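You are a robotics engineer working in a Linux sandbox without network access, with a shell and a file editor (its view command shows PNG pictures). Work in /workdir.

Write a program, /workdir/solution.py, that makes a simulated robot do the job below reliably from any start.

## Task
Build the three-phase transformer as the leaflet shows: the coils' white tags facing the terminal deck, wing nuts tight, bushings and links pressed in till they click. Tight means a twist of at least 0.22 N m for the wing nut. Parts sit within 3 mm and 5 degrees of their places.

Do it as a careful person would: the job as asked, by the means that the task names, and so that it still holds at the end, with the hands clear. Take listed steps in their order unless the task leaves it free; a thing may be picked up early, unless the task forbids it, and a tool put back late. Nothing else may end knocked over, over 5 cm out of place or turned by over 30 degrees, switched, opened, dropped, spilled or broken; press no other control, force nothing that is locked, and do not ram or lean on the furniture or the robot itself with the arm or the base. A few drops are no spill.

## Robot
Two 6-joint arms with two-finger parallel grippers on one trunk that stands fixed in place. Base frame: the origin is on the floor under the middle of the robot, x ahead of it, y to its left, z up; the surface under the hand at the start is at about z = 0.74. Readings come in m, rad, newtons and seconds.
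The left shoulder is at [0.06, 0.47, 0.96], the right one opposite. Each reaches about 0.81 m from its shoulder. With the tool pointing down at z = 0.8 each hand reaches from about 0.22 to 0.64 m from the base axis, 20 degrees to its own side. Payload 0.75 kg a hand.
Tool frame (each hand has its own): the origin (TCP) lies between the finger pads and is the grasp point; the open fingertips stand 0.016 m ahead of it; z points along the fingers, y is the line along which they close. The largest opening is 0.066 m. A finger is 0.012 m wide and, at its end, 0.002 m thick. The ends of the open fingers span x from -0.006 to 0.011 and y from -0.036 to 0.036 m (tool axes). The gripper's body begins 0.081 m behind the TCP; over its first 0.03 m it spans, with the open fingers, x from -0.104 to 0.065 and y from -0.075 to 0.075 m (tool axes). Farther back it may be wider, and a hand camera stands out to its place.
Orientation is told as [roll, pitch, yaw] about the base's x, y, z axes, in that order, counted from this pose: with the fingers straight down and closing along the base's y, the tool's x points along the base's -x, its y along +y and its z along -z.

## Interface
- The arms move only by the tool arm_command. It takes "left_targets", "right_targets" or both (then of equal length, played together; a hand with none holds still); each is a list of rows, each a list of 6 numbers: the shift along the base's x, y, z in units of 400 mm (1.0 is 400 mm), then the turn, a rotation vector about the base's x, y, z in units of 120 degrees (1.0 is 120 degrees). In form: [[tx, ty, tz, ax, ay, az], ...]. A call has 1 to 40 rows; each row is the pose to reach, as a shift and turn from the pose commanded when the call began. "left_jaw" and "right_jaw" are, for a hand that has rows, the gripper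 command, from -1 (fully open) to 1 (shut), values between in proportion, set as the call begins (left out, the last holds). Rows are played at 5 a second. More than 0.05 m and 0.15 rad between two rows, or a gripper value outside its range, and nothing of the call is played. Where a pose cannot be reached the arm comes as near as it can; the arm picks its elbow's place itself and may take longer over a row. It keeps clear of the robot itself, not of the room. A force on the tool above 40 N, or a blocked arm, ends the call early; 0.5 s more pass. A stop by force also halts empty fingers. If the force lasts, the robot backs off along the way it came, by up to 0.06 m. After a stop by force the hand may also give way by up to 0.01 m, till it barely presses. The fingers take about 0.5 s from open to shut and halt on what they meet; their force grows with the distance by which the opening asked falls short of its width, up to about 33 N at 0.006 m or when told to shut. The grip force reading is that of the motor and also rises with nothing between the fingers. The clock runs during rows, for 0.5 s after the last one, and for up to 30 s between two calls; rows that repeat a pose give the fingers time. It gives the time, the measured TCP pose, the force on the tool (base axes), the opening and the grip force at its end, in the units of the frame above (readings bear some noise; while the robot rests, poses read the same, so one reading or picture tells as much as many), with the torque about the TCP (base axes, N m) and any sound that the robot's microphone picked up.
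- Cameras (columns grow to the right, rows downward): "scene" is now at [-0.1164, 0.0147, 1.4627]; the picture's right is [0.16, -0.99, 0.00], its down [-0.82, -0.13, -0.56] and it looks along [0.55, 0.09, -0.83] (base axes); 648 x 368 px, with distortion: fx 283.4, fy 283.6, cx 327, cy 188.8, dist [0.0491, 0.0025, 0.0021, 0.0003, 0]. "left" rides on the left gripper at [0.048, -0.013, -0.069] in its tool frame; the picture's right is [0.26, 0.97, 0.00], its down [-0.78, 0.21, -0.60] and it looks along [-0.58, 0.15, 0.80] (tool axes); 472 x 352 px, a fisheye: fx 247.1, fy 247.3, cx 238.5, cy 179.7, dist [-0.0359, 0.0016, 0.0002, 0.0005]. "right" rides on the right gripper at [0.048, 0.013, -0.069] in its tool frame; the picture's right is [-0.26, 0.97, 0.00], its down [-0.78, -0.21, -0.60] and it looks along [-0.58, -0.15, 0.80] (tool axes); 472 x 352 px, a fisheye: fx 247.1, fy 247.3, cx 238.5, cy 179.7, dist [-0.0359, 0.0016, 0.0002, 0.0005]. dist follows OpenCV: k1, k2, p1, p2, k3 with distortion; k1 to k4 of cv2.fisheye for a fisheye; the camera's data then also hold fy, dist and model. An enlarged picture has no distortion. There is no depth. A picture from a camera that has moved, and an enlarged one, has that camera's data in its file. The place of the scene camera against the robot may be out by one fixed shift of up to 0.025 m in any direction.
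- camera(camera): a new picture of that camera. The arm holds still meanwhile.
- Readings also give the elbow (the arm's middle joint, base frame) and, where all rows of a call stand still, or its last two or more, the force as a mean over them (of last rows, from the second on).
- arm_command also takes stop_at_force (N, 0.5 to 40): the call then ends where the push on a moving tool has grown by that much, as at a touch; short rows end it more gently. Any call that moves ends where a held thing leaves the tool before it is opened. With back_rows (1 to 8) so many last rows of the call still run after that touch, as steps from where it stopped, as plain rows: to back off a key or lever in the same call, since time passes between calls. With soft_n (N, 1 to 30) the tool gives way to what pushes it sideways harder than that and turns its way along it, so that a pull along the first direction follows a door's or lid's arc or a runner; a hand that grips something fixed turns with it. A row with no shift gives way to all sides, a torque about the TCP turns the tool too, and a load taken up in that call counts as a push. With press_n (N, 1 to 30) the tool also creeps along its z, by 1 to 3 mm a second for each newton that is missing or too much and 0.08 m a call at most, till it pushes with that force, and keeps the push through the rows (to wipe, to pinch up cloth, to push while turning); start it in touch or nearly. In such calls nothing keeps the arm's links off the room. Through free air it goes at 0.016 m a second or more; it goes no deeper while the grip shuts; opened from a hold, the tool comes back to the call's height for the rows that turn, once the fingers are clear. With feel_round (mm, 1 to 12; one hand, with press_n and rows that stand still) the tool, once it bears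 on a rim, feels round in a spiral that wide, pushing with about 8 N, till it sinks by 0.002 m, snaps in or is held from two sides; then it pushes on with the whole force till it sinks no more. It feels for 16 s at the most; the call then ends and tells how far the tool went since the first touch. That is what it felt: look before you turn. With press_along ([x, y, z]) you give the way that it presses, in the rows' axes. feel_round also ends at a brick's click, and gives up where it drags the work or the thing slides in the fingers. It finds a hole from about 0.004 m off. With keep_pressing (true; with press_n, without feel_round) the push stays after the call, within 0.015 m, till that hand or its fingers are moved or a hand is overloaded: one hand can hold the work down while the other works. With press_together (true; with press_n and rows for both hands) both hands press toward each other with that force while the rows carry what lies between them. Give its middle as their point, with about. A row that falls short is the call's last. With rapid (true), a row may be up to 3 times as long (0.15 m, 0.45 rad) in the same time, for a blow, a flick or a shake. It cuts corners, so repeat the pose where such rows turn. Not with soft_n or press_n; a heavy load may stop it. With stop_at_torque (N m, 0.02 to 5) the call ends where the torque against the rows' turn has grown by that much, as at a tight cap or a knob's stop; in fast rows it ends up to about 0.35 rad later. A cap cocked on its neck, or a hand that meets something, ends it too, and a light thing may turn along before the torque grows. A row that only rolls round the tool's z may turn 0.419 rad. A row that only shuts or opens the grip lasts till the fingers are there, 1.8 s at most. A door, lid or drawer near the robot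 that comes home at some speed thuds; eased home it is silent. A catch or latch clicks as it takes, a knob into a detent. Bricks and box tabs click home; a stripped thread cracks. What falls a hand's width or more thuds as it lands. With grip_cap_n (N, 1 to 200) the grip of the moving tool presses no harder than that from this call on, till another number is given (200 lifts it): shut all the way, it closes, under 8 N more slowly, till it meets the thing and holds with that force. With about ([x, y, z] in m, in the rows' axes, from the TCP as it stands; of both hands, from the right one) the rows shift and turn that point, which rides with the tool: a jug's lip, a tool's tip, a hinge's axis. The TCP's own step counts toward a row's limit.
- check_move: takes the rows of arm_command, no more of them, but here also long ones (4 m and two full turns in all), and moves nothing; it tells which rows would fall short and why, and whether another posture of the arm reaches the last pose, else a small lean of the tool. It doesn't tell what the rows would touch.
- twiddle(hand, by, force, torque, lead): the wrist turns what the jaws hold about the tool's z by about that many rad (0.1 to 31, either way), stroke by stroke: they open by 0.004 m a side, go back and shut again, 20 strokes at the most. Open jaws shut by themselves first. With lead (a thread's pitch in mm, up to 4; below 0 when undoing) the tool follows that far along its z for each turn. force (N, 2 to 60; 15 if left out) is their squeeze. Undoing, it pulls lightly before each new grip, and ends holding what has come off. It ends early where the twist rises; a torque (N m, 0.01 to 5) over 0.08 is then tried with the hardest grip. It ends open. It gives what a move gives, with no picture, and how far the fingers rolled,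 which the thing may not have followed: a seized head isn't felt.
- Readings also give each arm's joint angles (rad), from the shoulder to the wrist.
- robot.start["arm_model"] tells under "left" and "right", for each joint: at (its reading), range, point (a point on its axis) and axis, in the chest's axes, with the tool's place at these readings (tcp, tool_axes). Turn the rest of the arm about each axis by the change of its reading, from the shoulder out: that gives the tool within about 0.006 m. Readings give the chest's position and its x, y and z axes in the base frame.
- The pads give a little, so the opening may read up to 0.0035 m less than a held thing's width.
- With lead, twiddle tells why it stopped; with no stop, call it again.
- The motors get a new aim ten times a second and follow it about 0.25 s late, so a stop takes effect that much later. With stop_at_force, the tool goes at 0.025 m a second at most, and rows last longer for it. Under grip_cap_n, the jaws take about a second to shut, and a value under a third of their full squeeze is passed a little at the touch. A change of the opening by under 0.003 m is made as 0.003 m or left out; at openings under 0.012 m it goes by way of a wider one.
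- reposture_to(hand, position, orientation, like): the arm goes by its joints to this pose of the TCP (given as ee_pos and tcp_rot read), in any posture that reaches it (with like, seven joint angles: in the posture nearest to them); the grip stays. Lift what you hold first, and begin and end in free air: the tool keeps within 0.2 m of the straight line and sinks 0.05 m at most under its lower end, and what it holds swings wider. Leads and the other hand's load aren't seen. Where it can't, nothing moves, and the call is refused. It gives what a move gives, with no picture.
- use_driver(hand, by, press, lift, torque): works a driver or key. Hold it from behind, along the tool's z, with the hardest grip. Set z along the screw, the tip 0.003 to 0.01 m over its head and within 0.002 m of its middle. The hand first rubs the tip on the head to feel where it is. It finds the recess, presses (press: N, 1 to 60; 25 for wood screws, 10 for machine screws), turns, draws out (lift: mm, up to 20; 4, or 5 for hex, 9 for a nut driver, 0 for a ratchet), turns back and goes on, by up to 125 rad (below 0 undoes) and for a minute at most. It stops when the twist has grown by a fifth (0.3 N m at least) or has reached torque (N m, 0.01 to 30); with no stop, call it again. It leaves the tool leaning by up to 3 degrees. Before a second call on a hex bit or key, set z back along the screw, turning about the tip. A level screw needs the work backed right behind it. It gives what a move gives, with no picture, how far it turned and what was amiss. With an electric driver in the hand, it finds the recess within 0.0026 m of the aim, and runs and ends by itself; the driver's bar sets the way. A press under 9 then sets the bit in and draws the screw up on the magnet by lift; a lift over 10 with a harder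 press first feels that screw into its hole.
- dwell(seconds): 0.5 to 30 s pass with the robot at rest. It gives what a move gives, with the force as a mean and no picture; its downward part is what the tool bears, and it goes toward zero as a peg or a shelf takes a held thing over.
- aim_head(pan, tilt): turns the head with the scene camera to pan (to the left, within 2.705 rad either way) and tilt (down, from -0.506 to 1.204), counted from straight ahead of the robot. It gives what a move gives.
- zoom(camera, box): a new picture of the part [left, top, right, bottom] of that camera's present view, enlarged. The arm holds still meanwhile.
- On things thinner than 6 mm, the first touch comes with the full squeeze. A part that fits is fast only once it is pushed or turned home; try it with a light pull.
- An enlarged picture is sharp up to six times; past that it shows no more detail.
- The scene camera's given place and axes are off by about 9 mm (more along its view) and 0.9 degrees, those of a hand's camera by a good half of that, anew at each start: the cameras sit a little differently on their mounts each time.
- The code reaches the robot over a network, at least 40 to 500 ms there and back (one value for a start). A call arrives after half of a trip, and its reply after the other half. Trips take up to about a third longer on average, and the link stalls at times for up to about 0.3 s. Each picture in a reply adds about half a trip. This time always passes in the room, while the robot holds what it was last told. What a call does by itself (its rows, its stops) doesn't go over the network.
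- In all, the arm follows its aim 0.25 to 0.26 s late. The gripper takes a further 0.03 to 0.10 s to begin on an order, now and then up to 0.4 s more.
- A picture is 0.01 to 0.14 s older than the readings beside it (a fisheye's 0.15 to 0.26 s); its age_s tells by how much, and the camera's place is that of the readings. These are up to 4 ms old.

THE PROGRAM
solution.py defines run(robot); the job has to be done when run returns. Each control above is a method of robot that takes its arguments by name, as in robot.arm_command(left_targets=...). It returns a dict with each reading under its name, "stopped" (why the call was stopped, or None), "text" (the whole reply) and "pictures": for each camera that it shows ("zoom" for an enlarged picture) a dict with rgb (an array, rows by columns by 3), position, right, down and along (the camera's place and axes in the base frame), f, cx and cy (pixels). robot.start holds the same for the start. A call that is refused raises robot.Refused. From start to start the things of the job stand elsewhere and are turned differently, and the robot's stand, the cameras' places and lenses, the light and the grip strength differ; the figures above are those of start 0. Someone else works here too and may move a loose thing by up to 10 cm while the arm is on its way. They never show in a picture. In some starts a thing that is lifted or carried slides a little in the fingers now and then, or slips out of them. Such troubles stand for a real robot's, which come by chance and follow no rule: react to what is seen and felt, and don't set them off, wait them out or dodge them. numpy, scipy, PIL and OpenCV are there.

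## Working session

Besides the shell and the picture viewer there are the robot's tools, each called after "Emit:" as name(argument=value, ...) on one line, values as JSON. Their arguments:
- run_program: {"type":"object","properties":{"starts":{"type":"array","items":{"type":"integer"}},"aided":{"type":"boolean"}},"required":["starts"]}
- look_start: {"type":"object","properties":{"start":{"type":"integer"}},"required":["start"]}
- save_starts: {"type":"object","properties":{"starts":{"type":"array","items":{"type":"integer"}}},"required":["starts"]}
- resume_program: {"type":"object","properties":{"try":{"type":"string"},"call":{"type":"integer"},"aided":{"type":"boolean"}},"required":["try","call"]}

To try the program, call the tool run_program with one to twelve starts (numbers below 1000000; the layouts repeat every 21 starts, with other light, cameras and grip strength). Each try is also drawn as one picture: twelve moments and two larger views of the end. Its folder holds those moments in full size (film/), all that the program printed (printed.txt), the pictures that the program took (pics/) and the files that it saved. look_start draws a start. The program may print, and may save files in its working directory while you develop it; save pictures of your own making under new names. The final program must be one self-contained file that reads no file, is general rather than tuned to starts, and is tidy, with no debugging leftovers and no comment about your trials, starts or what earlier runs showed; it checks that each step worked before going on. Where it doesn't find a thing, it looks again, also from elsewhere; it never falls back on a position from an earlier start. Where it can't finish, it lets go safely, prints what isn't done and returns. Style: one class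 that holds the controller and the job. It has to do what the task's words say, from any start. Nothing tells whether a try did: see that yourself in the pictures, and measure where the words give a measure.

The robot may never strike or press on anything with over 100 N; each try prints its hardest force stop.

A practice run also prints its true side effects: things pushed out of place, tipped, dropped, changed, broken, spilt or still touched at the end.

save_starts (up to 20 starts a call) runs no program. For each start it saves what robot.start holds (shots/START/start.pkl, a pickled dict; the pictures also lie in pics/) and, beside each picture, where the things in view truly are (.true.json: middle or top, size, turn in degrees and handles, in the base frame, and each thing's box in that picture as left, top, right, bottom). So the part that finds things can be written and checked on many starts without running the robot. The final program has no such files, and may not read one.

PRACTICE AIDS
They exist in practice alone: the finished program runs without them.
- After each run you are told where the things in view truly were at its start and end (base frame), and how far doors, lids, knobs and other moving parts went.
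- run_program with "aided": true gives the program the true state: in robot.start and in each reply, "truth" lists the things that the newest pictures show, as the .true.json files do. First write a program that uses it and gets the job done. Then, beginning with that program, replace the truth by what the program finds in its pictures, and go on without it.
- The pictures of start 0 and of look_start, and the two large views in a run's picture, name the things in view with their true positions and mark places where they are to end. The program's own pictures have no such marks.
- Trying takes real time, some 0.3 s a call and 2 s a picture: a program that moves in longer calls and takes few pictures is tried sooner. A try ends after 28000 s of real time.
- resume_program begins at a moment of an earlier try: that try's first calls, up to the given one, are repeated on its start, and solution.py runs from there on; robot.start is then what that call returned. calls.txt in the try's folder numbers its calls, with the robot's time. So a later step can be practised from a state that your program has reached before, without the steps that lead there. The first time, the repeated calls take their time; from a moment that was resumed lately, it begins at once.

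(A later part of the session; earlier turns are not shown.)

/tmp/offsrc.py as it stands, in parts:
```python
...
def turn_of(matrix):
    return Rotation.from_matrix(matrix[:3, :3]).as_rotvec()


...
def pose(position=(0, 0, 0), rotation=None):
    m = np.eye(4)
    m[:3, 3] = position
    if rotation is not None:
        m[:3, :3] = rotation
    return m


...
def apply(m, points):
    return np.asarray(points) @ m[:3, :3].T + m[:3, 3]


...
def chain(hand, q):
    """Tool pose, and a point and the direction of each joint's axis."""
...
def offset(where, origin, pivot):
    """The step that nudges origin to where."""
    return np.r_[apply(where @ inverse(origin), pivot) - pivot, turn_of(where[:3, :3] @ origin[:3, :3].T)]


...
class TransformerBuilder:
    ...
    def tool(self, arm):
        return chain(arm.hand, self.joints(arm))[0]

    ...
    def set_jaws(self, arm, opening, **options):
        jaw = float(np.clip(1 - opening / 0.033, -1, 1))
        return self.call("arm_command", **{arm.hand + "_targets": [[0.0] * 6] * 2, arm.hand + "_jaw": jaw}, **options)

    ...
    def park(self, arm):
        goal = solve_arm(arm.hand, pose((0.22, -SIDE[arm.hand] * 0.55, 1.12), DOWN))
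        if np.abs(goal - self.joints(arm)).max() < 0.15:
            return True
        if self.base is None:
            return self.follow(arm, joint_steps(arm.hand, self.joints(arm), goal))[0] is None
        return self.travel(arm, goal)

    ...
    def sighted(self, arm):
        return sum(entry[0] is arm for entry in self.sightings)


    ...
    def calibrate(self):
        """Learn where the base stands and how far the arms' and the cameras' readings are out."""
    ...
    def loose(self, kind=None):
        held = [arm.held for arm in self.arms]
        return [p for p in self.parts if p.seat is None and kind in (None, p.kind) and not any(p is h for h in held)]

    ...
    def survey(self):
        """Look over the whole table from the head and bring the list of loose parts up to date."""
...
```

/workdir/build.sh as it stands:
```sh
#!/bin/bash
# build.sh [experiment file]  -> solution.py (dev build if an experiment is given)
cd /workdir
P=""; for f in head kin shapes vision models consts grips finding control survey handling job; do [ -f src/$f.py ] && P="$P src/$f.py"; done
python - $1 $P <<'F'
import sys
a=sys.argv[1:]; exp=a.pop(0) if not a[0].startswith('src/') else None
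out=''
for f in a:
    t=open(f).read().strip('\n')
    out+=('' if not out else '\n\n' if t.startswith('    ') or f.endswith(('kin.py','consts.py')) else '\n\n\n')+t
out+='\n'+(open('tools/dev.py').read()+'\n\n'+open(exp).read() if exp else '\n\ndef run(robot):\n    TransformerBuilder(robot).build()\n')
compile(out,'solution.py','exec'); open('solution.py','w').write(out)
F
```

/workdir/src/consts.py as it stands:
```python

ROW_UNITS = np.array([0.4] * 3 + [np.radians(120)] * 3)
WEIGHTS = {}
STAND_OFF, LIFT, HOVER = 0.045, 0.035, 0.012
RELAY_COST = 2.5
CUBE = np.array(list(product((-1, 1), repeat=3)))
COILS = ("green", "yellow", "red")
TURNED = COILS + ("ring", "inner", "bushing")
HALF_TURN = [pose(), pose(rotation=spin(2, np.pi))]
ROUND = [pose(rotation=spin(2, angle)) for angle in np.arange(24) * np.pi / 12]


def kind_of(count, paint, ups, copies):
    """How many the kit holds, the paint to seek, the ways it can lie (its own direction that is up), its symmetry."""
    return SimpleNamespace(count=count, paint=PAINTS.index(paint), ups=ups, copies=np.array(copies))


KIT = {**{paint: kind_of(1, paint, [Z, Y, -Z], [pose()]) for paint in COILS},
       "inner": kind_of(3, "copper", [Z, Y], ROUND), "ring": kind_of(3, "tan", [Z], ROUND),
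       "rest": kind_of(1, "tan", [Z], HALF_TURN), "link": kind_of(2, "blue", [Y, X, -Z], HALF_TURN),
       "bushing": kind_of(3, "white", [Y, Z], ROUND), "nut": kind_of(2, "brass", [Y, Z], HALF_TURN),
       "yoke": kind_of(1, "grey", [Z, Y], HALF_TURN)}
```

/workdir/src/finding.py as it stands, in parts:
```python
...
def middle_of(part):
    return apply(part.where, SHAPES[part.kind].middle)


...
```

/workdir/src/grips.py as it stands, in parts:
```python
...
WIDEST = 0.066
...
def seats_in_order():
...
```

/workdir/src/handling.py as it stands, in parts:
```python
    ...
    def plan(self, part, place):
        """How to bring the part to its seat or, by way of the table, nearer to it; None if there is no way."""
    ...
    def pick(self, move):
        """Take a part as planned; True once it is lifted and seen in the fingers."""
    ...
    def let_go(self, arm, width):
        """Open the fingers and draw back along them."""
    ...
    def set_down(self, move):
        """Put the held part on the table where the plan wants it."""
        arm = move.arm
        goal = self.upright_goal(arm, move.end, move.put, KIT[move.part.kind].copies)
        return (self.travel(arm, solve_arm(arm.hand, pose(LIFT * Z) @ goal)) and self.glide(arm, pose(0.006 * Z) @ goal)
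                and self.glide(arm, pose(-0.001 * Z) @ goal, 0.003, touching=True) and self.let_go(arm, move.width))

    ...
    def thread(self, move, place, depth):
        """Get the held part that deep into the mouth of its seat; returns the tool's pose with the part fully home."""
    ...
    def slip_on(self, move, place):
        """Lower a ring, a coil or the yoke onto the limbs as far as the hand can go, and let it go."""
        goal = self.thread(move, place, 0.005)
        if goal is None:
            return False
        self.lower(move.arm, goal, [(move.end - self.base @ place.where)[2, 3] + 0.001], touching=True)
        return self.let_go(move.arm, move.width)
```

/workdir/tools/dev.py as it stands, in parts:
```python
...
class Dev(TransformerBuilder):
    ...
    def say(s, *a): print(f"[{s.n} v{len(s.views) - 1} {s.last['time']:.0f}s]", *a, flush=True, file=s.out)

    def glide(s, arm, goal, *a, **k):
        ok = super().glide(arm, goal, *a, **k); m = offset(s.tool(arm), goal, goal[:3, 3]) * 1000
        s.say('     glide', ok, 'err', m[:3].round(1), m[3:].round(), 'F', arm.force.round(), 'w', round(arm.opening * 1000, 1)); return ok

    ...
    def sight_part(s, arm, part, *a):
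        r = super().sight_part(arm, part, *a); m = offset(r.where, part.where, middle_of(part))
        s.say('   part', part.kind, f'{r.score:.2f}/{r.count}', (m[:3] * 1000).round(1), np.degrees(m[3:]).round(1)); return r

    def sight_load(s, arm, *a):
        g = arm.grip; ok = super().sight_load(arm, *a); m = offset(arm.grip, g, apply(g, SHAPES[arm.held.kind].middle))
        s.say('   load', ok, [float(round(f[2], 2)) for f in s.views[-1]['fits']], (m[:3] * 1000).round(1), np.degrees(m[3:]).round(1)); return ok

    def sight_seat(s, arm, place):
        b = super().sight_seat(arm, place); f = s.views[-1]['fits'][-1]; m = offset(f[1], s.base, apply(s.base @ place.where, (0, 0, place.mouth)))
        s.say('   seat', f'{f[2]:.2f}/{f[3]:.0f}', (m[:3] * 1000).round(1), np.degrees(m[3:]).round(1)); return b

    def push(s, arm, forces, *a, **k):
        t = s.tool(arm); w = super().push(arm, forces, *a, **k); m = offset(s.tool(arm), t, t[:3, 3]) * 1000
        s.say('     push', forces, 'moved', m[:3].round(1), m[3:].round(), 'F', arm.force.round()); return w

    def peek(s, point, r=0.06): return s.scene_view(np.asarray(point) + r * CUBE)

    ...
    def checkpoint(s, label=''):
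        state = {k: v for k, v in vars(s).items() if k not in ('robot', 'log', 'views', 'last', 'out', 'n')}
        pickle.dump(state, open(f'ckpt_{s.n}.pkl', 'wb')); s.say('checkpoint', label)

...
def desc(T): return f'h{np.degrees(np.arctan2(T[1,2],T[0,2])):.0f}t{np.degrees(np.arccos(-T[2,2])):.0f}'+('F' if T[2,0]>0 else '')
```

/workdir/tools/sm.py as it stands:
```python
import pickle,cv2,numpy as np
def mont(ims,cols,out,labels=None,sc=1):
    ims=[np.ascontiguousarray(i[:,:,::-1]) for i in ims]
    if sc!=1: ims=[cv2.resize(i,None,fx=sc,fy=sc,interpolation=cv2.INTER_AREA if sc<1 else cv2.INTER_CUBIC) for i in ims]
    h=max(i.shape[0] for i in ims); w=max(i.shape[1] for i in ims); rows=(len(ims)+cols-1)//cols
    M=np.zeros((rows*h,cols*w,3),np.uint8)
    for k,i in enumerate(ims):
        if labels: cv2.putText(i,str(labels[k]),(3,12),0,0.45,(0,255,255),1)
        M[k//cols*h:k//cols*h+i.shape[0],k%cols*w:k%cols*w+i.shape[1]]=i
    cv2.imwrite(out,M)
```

View /workdir/start0/pics/000_scene.png

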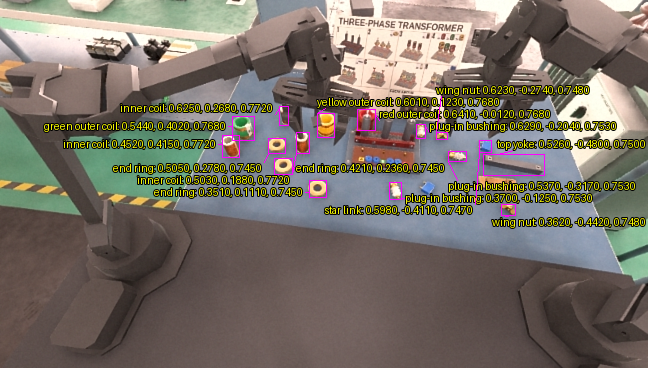

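```bash
cd /workdir && cat tools/off.py tools/pl1.py tools/lib.py tools/vw.py; ls runs shots v | head -80; cat runs/011*/say.txt | cut -c1-170 | head -70
```

```text
"""offline planner harness: s=offline(k) gives a builder with the surveyed layout k"""
import os,sys,subprocess,pickle,time
src=''
for f in 'head kin shapes vision models consts grips finding control survey handling job'.split():
    if os.path.exists(f'/workdir/src/{f}.py'): src+=open(f'/workdir/src/{f}.py').read()+'\n\n'
open('/tmp/offsrc.py','w').write(src); exec(compile(src,'/tmp/offsrc.py','exec'))
from sm import mont
np.set_printoptions(suppress=True,linewidth=170,precision=3)
def offline(k):
    st=pickle.load(open(f'/workdir/shots/{k}/start.pkl','rb')); s=TransformerBuilder(SimpleNamespace(start=st))
    s.base,P,s.top=pickle.load(open(f'/workdir/v/found{k}.pkl','rb')); s.fixtures=[PLATFORM,(LEAFLET,s.base)]
    s.parts=[SimpleNamespace(kind=p.kind,where=resting(p.kind,KIT[p.kind].ups[0],middle_of(p),np.arctan2(p.where[1,0],p.where[0,0])),seat=None) for p in P]
    return s
def desc(T): return f'h{np.degrees(np.arctan2(T[1,2],T[0,2])):.0f}t{np.degrees(np.arccos(-T[2,2])):.0f}'+('F' if T[2,0]>0 else '')
from off import *
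for k in map(int,sys.argv[1:]):
    s=offline(k); t0=time.time(); out=[]
    for place in seats_in_order():
        ms=[m for m in (s.plan(p,place) for p in s.loose(place.kind)) if m]
        p=(s.loose(place.kind) or [None])[0]
        if p is None: continue
        gs=[s.station(p,pose(g*Z)@s.base@place.where,place.rise+HOVER-g,place.copies,60*g) for g in place.slides]
        ok=s.cheapest(p,[(g,g) for g in gs]); gap=ok and round((ok.end-s.base@place.where)[2,3]*1000)
        if not ms:
            st=s.station(p,p.where); pk=s.cheapest(p,[(st,st)])
            out.append(f'{place.kind[:3]}:NONE(seat {ok and ok.arm.hand[0]+desc(ok.put)}, pick {pk and pk.arm.hand[0]+desc(pk.take)} {middle_of(p)[:2]})')
        else:
            m=min(ms,key=lambda m:m.cost); p=m.part; out.append(f'{place.kind[:3]}{m.cost-RELAY_COST:.0f}'+('' if m.direct else 'v')+(f'd{gap}' if gap else ''))
        if p: p.where=s.base@place.where; p.seat=place
    print(k,' '.join(out),f't{time.time()-t0:.0f}',flush=True)
import os,json,pickle,sys,time
_W='/workdir/'
for _f in os.environ.get('PIECES','head kin shapes vision models consts grips finding').split():
    if os.path.exists(_W+f'src/{_f}.py'): exec(compile(open(_W+f'src/{_f}.py').read(),_f,'exec'))
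from sm import mont
np.set_printoptions(suppress=True,linewidth=170,precision=3)
def campose(p):
    u,_,v=np.linalg.svd(np.array([p['right'],p['down'],p['along']]).T); return pose(p['position'],u@v)
def toolpose(st,h): return pose(st[h+'_ee_pos'],Rotation.from_euler('xyz',st[h+'_tcp_rot']).as_matrix()@DOWN)
def loadpic(f):
    p=json.load(open(f+'.json')); p['rgb']=cv2.imread(f+'.png')[:,:,::-1].copy(); return p
def autogain(rgb):
    a=rgb.reshape(-1,3).astype(float)+1; m=(a[:,2]>a[:,0]*1.1)&(a[:,2]<a[:,0]*2.1)&(a[:,1]>a[:,0]*1.02)&(a[:,1]<a[:,2])
    c=np.median(a[m]/a[m].mean(1,keepdims=True),0); g=TABLE_COLOUR/c; return g/g.mean()
def overlay(view,items,sc=2,crop=None):
    im=cv2.resize((np.clip(view.rgb,0,1)*255).astype(np.uint8),None,fx=sc,fy=sc,interpolation=cv2.INTER_CUBIC)
    allp=[]
    for it in items:
        body,where=it[:2]; s=outline(view,body,where,it[2] if len(it)>2 else (),most=3000)
        if not len(s.index): continue
        miss,st=find_edges(view,s,3); allp.append(s.pixels)
        for u,m,k in zip(s.pixels,miss,st):
            c=(0,255,0) if abs(m)<1 and k>0.2 else (255,0,255)
            cv2.circle(im,tuple(int(x) for x in np.round(((u+0.5)*sc-0.5)*16)),12,c,-1,cv2.LINE_AA,4)
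    if crop and allp:
        c=((np.vstack(allp).min(0)+np.vstack(allp).max(0))/2*sc).astype(int); c=np.clip(c,crop//2,np.array(im.shape[1::-1])-crop//2)
        im=im[c[1]-crop//2:c[1]+crop//2,c[0]-crop//2:c[0]+crop//2]
    return im
"""vw.py run first last [cols] [scale] [raw]: montage of logged views with the best fit drawn in"""
from lib import *
V=pickle.load(open(f'../runs/{sys.argv[1]}/views.pkl','rb')); ims=[]; labs=[]
idx=[i for part in sys.argv[2].split(',') for i in (range(int(part.split('-')[0]),int(part.split('-')[-1])+1))]
cols=int(sys.argv[3]) if len(sys.argv)>3 else 4; sc=float(sys.argv[4]) if len(sys.argv)>4 else 0.7
for i in idx:
    if i>=len(V): break
    r=V[i]; rgb=cv2.imdecode(r['rgb'],1); v=SimpleNamespace(rgb=(rgb/255).astype(np.float32),where=r['where'],f=r['f'],centre=r['centre'],size=np.array(rgb.shape[1::-1]),blurred={})
    items=[]; lab=f"{i} {r['camera'][0]}"
    if r['fits'] and len(sys.argv)<=5:
        f=max(r['fits'],key=lambda f:f[2]); oth=[(fingers_shape(round(o/MM)),t,0.001) for o,t in zip(r['openings'],r['tools'])]
        items=[(BASE if f[0]=='base' else SHAPES[f[0]],f[1],oth)]; lab+=f' {f[0]} {f[2]:.2f}'
    im=overlay(v,items,1)
    if im.shape[1]>472: im=im[:,88:560]
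    ims.append(im); labs.append(lab)
mont(ims,cols,'../v/t0.png',labs,sc)
runs:
002_start1
003_start0
004_start0
005_start0
006_start0
006_start6
007_start0
008_start0
008_start1
008_start2
008_start3
008_start4
008_start5
008_start6
008_start7
008_start8
008_start9
009_start0
009_start6
010_start5
010_start7
011_start5

shots:
0
1
2
3
4
5
6
7
8
9

v:
a.png
b.png
c.png
found0.pkl
found1.pkl
found2.pkl
found3.pkl
found4.pkl
found5.pkl
found6.pkl
found7.pkl
found8.pkl
found9.pkl
t0.png
[0 v-1 267s] MOVE ring left relay 5.5 [0.29 0.33 0.74] h154t5F h135t5F [0.32 0.14 0.74] plan 0s
[3 v0 274s]    part ring 0.91/112 [ 1.4  1.6 -1. ] [ 0.2  0.4 -0.7]
[4 v0 276s]      glide True err [ 0.9 -0.9  1. ] [-0. -2.  1.] F [-0. -0.  1.] w 66.0
[5 v1 276s]    part ring 0.94/107 [-0.6 -0.1 -0.4] [ 0.   0.2 -1.1]
[6 v1 278s]      glide True err [-1.2 -1.1  0.1] [ 0. -2.  4.] F [ 1. -0.  2.] w 66.0
[8 v1 282s]      glide True err [-2.3  1.3 -1.6] [ 2.  6. -6.] F [-0. -1. -3.] w 54.8
[9 v2 282s]    load True [0.92, 0.92] [-0.1 -0.   0.2] [ 0.1 -0.1 -0.2]
[11 v2 286s]      glide True err [-0.   0.1 -0. ] [ 0.  3. -6.] F [-2.  3.  2.] w 54.8
[12 v2 288s]      glide True err [ 0.4 -0.9  1.3] [-4.  1.  6.] F [0. 0. 2.] w 54.8
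[14 v2 291s]      glide True err [ 0.8 -1.3  1. ] [-2. -4. 13.] F [-1. -0. -3.] w 65.8
[14 v2 291s] set down True
[14 v2 291s] MOVE ring right direct 3.0 [0.32 0.14 0.75] h75t35 h76t35 [ 0.57 -0.09  0.77] plan 0s
[19 v3 309s]    part ring 0.96/94 [-0.7 -0.5 -3.3] [ 0.1 -0.1 -0.6]
[20 v3 312s]      glide True err [ 1.7  0.  -0. ] [ 6. -2.  3.] F [-2. -4.  2.] w 66.0
[21 v4 312s]    part ring 0.96/89 [-0.2 -0.4 -0.4] [0.  0.  1.7]
[22 v4 314s]      glide True err [ 1.2 -0.9  0.2] [-8. -0. -3.] F [-4. -6.  1.] w 66.0
[24 v4 318s]      glide True err [ 2.4 -0.7 -1.4] [ -4. -10.  -3.] F [ 3.  5. -4.] w 54.2
[25 v5 318s]    load True [0.94, 0.94] [-0.5 -0.  -0.2] [ 0.2  0.2 -0. ]
[27 v5 325s]      glide True err [-1.6 -0.6 -5.5] [-6.  9.  0.] F [-1. -1.  2.] w 54.2
[28 v6 325s]    load True [0.88, 0.88] [ 0.  0. -0.] [0.1 0.  0.2]
[29 v7 325s]    seat 0.75/375 [-1.1 -1.7 -1.5] [0.2 0.2 0.1]
[30 v7 328s]      glide True err [-1.6  1.7  0.1] [1. 2. 4.] F [ 8.  4. -1.] w 54.2
[31 v7 329s]      glide True err [-0.5  0.8 -0. ] [-3. -2. -3.] F [ 7.  4. -2.] w 54.2
[32 v7 330s]      glide True err [-1.5  1.5  0.3] [-0. -1.  5.] F [-4. -2.  0.] w 54.2
[33 v7 332s]      glide True err [-0.7  1.4  5.1] [ 3. -4.  8.] F [-2. -2.  4.] w 54.2
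[34 v7 334s]      push (2, 4, 6) moved [ 0.2 -0.2 -0.4] [ 2. -4.  6.] F [1. 1. 6.]
[35 v7 335s]      glide True err [-0.4  0.5 -0.1] [4. 2. 0.] F [ 2.  0. -2.] w 54.2
[36 v8 335s]    load True [0.88, 0.88] [ 0. -0.  0.] [ 0.1 -0.1  0.2]
[37 v9 335s]    seat 0.73/367 [-1.  -1.7 -1.2] [ 0.2  0.2 -0. ]
[38 v9 337s]      glide True err [0.7 0.8 0.5] [ 0.  1. -2.] F [-4. -2.  0.] w 54.2
[39 v9 339s]      glide True err [-1.3  0.2  0.3] [-2.  1.  8.] F [ 6.  4. -1.] w 54.2
[40 v9 340s]      glide True err [-2.3 -0.4 -2.4] [-3.  6.  1.] F [2. 0. 1.] w 54.2
[41 v9 341s]      glide True err [-0.1  0.6  4.8] [ 3. -4.  4.] F [-2. -1.  3.] w 54.2
[42 v9 343s]      push (2, 4, 6) moved [ 0.   0.2 -1.6] [-1. -4.  2.] F [7. 5. 3.]
[43 v9 345s]      glide True err [-1.5  0.7  3.9] [2. 2. 4.] F [ 1.  1. -4.] w 54.2
[44 v10 345s]    load True [0.87, 0.87] [-0.  0. -0.] [ 0.1 -0.1  0.1]
[45 v11 345s]    seat 0.76/380 [-0.9 -1.5 -1.7] [ 0.2  0.1 -0. ]
[46 v11 347s]      glide True err [1.7 1.2 2. ] [ 4. -8. -1.] F [-2. -1.  1.] w 54.2
[47 v11 348s]      glide True err [-1.1 -1.4 -2.4] [-9.  3. -1.] F [ 6.  4. -1.] w 54.2
[48 v11 350s]      glide True err [-0.6  0.3 -0.7] [ 0. -0. -0.] F [-4. -2.  0.] w 54.2
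[49 v11 352s]      glide True err [-0.   1.4  0.4] [1. 1. 3.] F [-1.  0.  1.] w 54.2
[50 v11 356s]      glide True err [0.2 1.4 0.6] [ 2. -6.  3.] F [ 0. -0.  2.] w 54.2
[52 v11 359s]      glide True err [-0.2  3.1  2.1] [ 4. -2.  3.] F [ 6.  2. -3.] w 66.0
[52 v11 359s] slipped on True
[53 v12 359s] checkpoint ring
[53 v12 359s] MOVE inner right direct 2.8 [0.42 0.01 0.77] h11t45 h16t45 [ 0.57 -0.03  0.78] plan 0s
[56 v13 368s]    part inner 0.90/102 [-0.1  0.4 -0.6] [-0.2  1.   5.1]
[57 v13 370s]      glide True err [ 0.5 -0.8  0.3] [-6.  5.  4.] F [-1. -3.  1.] w 53.0
[58 v14 370s]    part inner 0.86/96 [-0.   0.1 -0.1] [ 0.1 -0.  -0.4]
[59 v14 372s]      glide True err [-0.6  0.6  0.7] [ 4.  1. -3.] F [-2. -2.  1.] w 53.0
[61 v14 376s]      glide True err [ 0.5 -0.8 -2.4] [-4. -1. -1.] F [ 2.  3. -5.] w 37.8
[62 v15 376s]    load True [0.72, 0.71] [ 0.1 -0.4 -1. ] [ 0.3  0.2 -0.3]
[64 v15 382s]      glide True err [-0.8 -1.1 -3.1] [-8.  5. -5.] F [ 1. -1.  0.] w 37.8
[65 v16 382s]    load True [0.46, 0.71] [3.4 0.2 2.7] [-0.4  1.2  0.4]
[66 v17 382s]    seat 0.79/267 [-1.2 -0.2 -1.1] [-0.1  0.5  0. ]
[67 v17 384s]      glide True err [ 0.1  0.3 -2.4] [-3.  5. -2.] F [ 6.  6. -4.] w 37.8
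[68 v17 386s]      glide True err [ 0.5 -0.1  1.5] [ 3. -2.  5.] F [2. 1. 1.] w 37.8
[69 v17 389s]      glide True err [ 1.3 -0.2  2.6] [ 7. -8.  7.] F [2. 3. 2.] w 37.8
[71 v17 393s]      glide True err [ 1.7 -1.2  0.2] [ 3. -5.  5.] F [ 5.  5. -2.] w 54.8
[71 v17 393s] slipped on True
[72 v18 393s] checkpoint inner
[72 v18 393s] MOVE inner left direct 2.6 [0.57 0.16 0.77] h-57t35 h-44t35 [0.57 0.04 0.78] plan 0s
[77 v19 411s]    part inner 0.87/152 [-1.4 -0.6 -1.2] [ 0.5  1.  -4.6]
[78 v19 413s]      glide True err [-0.  -0.2 -0.5] [-2. -3. -1.] F [-4.  2.  1.] w 54.8
[79 v20 413s]    part inner 0.82/155 [-0.4  0.2 -0.1] [ 0.3 -0.1  8.1]
[80 v20 415s]      glide True err [1.5 1.2 1.3] [-1. -1.  2.] F [0. 0. 1.] w 54.8
[82 v20 419s]      glide True err [-1.6  1.9 -6.9] [9. 9. 6.] F [ 1. -1. -5.] w 38.2
[83 v21 419s]    load True [0.75, 0.75] [-0.7 -0.2 -1.2] [ 0.4 -0.5 -0.2]
[85 v21 425s]      glide True err [-1.7 -0.4  0.1] [-0.  2. -7.] F [-1. -0. -0.] w 38.2
[86 v22 425s]    load True [0.72, 0.72] [-0.   0.   0.1] [0.1 0.1 0.1]
```

```bash
cd /workdir && cat > exp/common.py <<'F'
def fetch(s,place):
    for attempt in range(5):
        t0=time.time(); ms=[m for m in (s.plan(p,place) for p in s.loose(place.kind)) if m]
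        if not ms: s.say('no plan',place.kind); return None
        m=min(ms,key=lambda m:m.cost); a=m.arm
        s.say('MOVE',place.kind,a.hand,'direct' if m.direct else 'relay',f'{m.cost:.1f}',middle_of(m.part),desc(m.take),desc(m.put),m.end[:3,3],f'plan {time.time()-t0:.0f}s')
        s.park([b for b in s.arms if b is not a][0])
        if not s.pick(m):
            s.say('pick failed')
            if a.held: return None
            s.set_jaws(a,min(m.width+0.012,WIDEST)); s.glide(a,s.tool(a)@pose(-0.03*Z)); s.survey(); continue
        if m.direct: return m
        s.say('set down',s.set_down(m))

def begin(s):
    s.say('calibrated',s.calibrate(),[s.sighted(a) for a in s.arms],[np.degrees(a.offsets) for a in s.arms],s.base[:3,3]*1000,np.degrees(turn_of(s.base)))
    E=np.array([offset(s.base@t,chain(a.hand,m+a.offsets)[0],chain(a.hand,m+a.offsets)[0][:3,3]) for a,m,t in s.sightings])*1000; s.say('resid',E.std(0),np.abs(E).max(0))
    s.survey(); s.say('parts',len(s.parts)); s.checkpoint('surveyed')
F
cat > exp/e4.py <<'F'
def experiment(s):
    begin(s)
    S=seats_in_order()
    place=S[9]; m=fetch(s,place)
    if m is None: return
    ok=s.slip_on(m,place); s.say('slipped on',ok)
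    if not ok: return
    m.part.where=s.base@place.where; m.part.seat=place; s.peek(m.part.where[:3,3],.1); s.checkpoint(place.kind)
    for place in (S[12],S[15]):
        m=fetch(s,place)
        if m is None: continue
        a=m.arm; s.checkpoint('holding '+place.kind)
        goal=s.thread(m,place,0.003); s.say('threaded',goal is not None); s.peek(s.tool(a)[:3,3],.05)
        if goal is None: return
        for F in (4,8,12,16,20,25,30):
            w=s.push(a,(F-2,F),apply(s.tool(a)@a.grip,(0,0,0))); s.say('height',round((s.tool(a)[2,3]-goal[2,3])*1000,1))
            if 'click' in w: break
        s.peek(s.tool(a)[:3,3],.05); s.sight_load(a); s.sight_seat(a,place)
        s.push(a,(F/2,0),apply(s.tool(a)@a.grip,(0,0,0)))
        s.let_go(a,m.width); s.sight_part(a,m.part,0.005); s.say('off seat',offset(m.part.where,s.base@place.where,middle_of(m.part))*1000)
        m.part.where=s.base@place.where; m.part.seat=place; s.peek(m.part.where[:3,3],.05); s.checkpoint(place.kind)
F
sed -i "s|open('tools/dev.py').read()+'\\\\n\\\\n'+open(exp)|open('tools/dev.py').read()+'\\\\n\\\\n'+open('exp/common.py').read()+'\\\\n\\\\n'+open(exp)|" build.sh; grep -n common build.sh | cut -c1-200; ./build.sh exp/e4.py && echo ok
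```

```text
12:out+='\n'+(open('tools/dev.py').read()+'\n\n'+open('exp/common.py').read()+'\n\n'+open(exp).read() if exp else '\n\ndef run(robot):\n    TransformerBuilder(robot).build()\n')
ok
```

Emit:
run_program(starts=[5,0,1])

```text
start 5: the program ran to its end; ended at 260 s after 126 calls; force stops 1, the hardest at 40 N; side effects: none; picture: runs/012_start5/film.png
truly, at the start (base frame, m): end ring middle [0.299, 0.331, 0.745], turned 130.0 degrees; inner coil middle [0.422, 0.01, 0.772], turned 5.0 degrees; yellow outer coil middle [0.71, 0.253, 0.768], turned 18.0 degrees; end ring middle [0.587, 0.267, 0.745], turned -119.0 degrees; inner coil middle [0.576, 0.16, 0.772], turned 54.0 degrees; green outer coil middle [0.462, 0.163, 0.768], turned -140.0 degrees; end ring middle [0.524, 0.457, 0.745], turned -20.0 degrees; inner coil middle [0.693, 0.356, 0.772], turned -63.0 degrees; red outer coil middle [0.354, -0.015, 0.768], turned 84.0 degrees; top yoke middle [0.281, -0.473, 0.75], turned 46.0 degrees; plug-in bushing middle [0.427, -0.09, 0.753], turned 56.0 degrees; plug-in bushing middle [0.412, -0.21, 0.753], turned -149.0 degrees; plug-in bushing middle [0.325, -0.125, 0.753], turned 119.0 degrees; wing nut middle [0.539, -0.415, 0.748], turned -152.0 degrees; star link middle [0.607, -0.278, 0.747], turned -109.0 degrees; wing nut middle [0.509, -0.209, 0.748], turned -34.0 degrees
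truly, at the end (base frame, m): end ring middle [0.299, 0.331, 0.745], turned 130.0 degrees; inner coil middle [0.422, 0.01, 0.772], turned 5.0 degrees; yellow outer coil middle [0.71, 0.253, 0.768], turned 18.0 degrees; end ring middle [0.587, 0.267, 0.745], turned -119.0 degrees; inner coil middle [0.576, 0.16, 0.772], turned 54.0 degrees; green outer coil middle [0.462, 0.163, 0.768], turned -140.0 degrees; end ring middle [0.524, 0.457, 0.745], turned -20.0 degrees; inner coil middle [0.693, 0.356, 0.772], turned -63.0 degrees; red outer coil middle [0.354, -0.015, 0.768], turned 84.0 degrees; top yoke middle [0.569, -0.03, 0.862], turned -90.0 degrees; plug-in bushing middle [0.427, -0.09, 0.753], turned 56.0 degrees; plug-in bushing middle [0.412, -0.21, 0.753], turned -149.0 degrees; plug-in bushing middle [0.506, -0.03, 0.79], turned -150.0 degrees; wing nut middle [0.539, -0.415, 0.748], turned -152.0 degrees; star link middle [0.607, -0.278, 0.747], turned -109.0 degrees; wing nut middle [0.509, -0.209, 0.748], turned -34.0 degrees

start 0: the program ran to its end; ended at 277 s after 155 calls; force stops 1, the hardest at 42 N; side effects: none; picture: runs/012_start0/film.png
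truly, at the start (base frame, m): end ring middle [0.421, 0.236, 0.745], turned 22.0 degrees; inner coil middle [0.503, 0.188, 0.772], turned 63.0 degrees; yellow outer coil middle [0.601, 0.123, 0.768], turned -165.0 degrees; end ring middle [0.351, 0.111, 0.745], turned 70.0 degrees; inner coil middle [0.625, 0.268, 0.772], turned 170.0 degrees; green outer coil middle [0.544, 0.402, 0.768], turned -27.0 degrees; end ring middle [0.505, 0.278, 0.745], turned -84.0 degrees; inner coil middle [0.452, 0.415, 0.772], turned -179.0 degrees; red outer coil middle [0.641, -0.012, 0.768], turned 44.0 degrees; top yoke middle [0.526, -0.48, 0.75], turned 83.0 degrees; plug-in bushing middle [0.629, -0.204, 0.753], turned -85.0 degrees; plug-in bushing middle [0.537, -0.317, 0.753], turned 82.0 degrees; plug-in bushing middle [0.37, -0.125, 0.753], turned 18.0 degrees; wing nut middle [0.623, -0.274, 0.748], turned -82.0 degrees; star link middle [0.598, -0.411, 0.747], turned -17.0 degrees; wing nut middle [0.362, -0.442, 0.748], turned -126.0 degrees
truly, at the end (base frame, m): end ring middle [0.421, 0.236, 0.745], turned 22.0 degrees; inner coil middle [0.503, 0.188, 0.772], turned 63.0 degrees; yellow outer coil middle [0.601, 0.123, 0.768], turned -165.0 degrees; end ring middle [0.351, 0.111, 0.745], turned 70.0 degrees; inner coil middle [0.625, 0.268, 0.772], turned 170.0 degrees; green outer coil middle [0.544, 0.402, 0.768], turned -27.0 degrees; end ring middle [0.505, 0.278, 0.745], turned -84.0 degrees; inner coil middle [0.452, 0.415, 0.772], turned -179.0 degrees; red outer coil middle [0.641, -0.012, 0.768], turned 44.0 degrees; top yoke middle [0.57, -0.08, 0.862], turned 90.0 degrees; plug-in bushing middle [0.629, -0.204, 0.753], turned -85.0 degrees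; plug-in bushing middle [0.506, -0.08, 0.789], turned -179.0 degrees; plug-in bushing middle [0.37, -0.125, 0.753], turned 18.0 degrees; wing nut middle [0.623, -0.274, 0.748], turned -82.0 degrees; star link middle [0.472, -0.046, 0.78], turned 90.0 degrees; wing nut middle [0.362, -0.442, 0.748], turned -126.0 degrees

start 1: the program ran to its end; ended at 285 s after 146 calls; force stops 3, the hardest at 50 N; side effects: none; picture: runs/012_start1/film.png
truly, at the start (base frame, m): end ring middle [0.534, 0.268, 0.745], turned -31.0 degrees; inner coil middle [0.569, -0.359, 0.772], turned -69.0 degrees; yellow outer coil middle [0.664, 0.177, 0.768], turned -170.0 degrees; end ring middle [0.551, 0.032, 0.745], turned -59.0 degrees; inner coil middle [0.313, 0.018, 0.772], turned 87.0 degrees; green outer coil middle [0.572, 0.16, 0.768], turned 177.0 degrees; end ring middle [0.426, 0.27, 0.745], turned -109.0 degrees; inner coil middle [0.636, 0.009, 0.772], turned 13.0 degrees; red outer coil middle [0.449, 0.015, 0.768], turned -149.0 degrees; top yoke middle [0.578, -0.495, 0.75], turned -128.0 degrees; plug-in bushing middle [0.336, -0.358, 0.753], turned 45.0 degrees; plug-in bushing middle [0.47, -0.37, 0.753], turned 168.0 degrees; plug-in bushing middle [0.352, -0.46, 0.753], turned 69.0 degrees; wing nut middle [0.293, -0.142, 0.748], turned -51.0 degrees; star link middle [0.42, -0.612, 0.747], turned -121.0 degrees; wing nut middle [0.638, -0.331, 0.748], turned -96.0 degrees
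truly, at the end (base frame, m): end ring middle [0.534, 0.268, 0.745], turned -31.0 degrees; inner coil middle [0.569, -0.359, 0.772], turned -69.0 degrees; yellow outer coil middle [0.664, 0.177, 0.768], turned -170.0 degrees; end ring middle [0.551, 0.032, 0.745], turned -59.0 degrees; inner coil middle [0.313, 0.018, 0.772], turned 87.0 degrees; green outer coil middle [0.572, 0.16, 0.768], turned 177.0 degrees; end ring middle [0.426, 0.27, 0.745], turned -109.0 degrees; inner coil middle [0.636, 0.009, 0.772], turned 13.0 degrees; red outer coil middle [0.449, 0.015, 0.768], turned -149.0 degrees; top yoke middle [0.57, -0.18, 0.862], turned -90.0 degrees; plug-in bushing middle [0.336, -0.358, 0.753], turned 45.0 degrees; plug-in bushing middle [0.47, -0.37, 0.753], turned 168.0 degrees; plug-in bushing middle [0.506, -0.18, 0.789], turned 154.0 degrees; wing nut middle [0.293, -0.142, 0.748], turned -51.0 degrees; star link middle [0.472, -0.146, 0.78], turned 91.0 degrees; wing nut middle [0.638, -0.331, 0.748], turned -96.0 degrees
```

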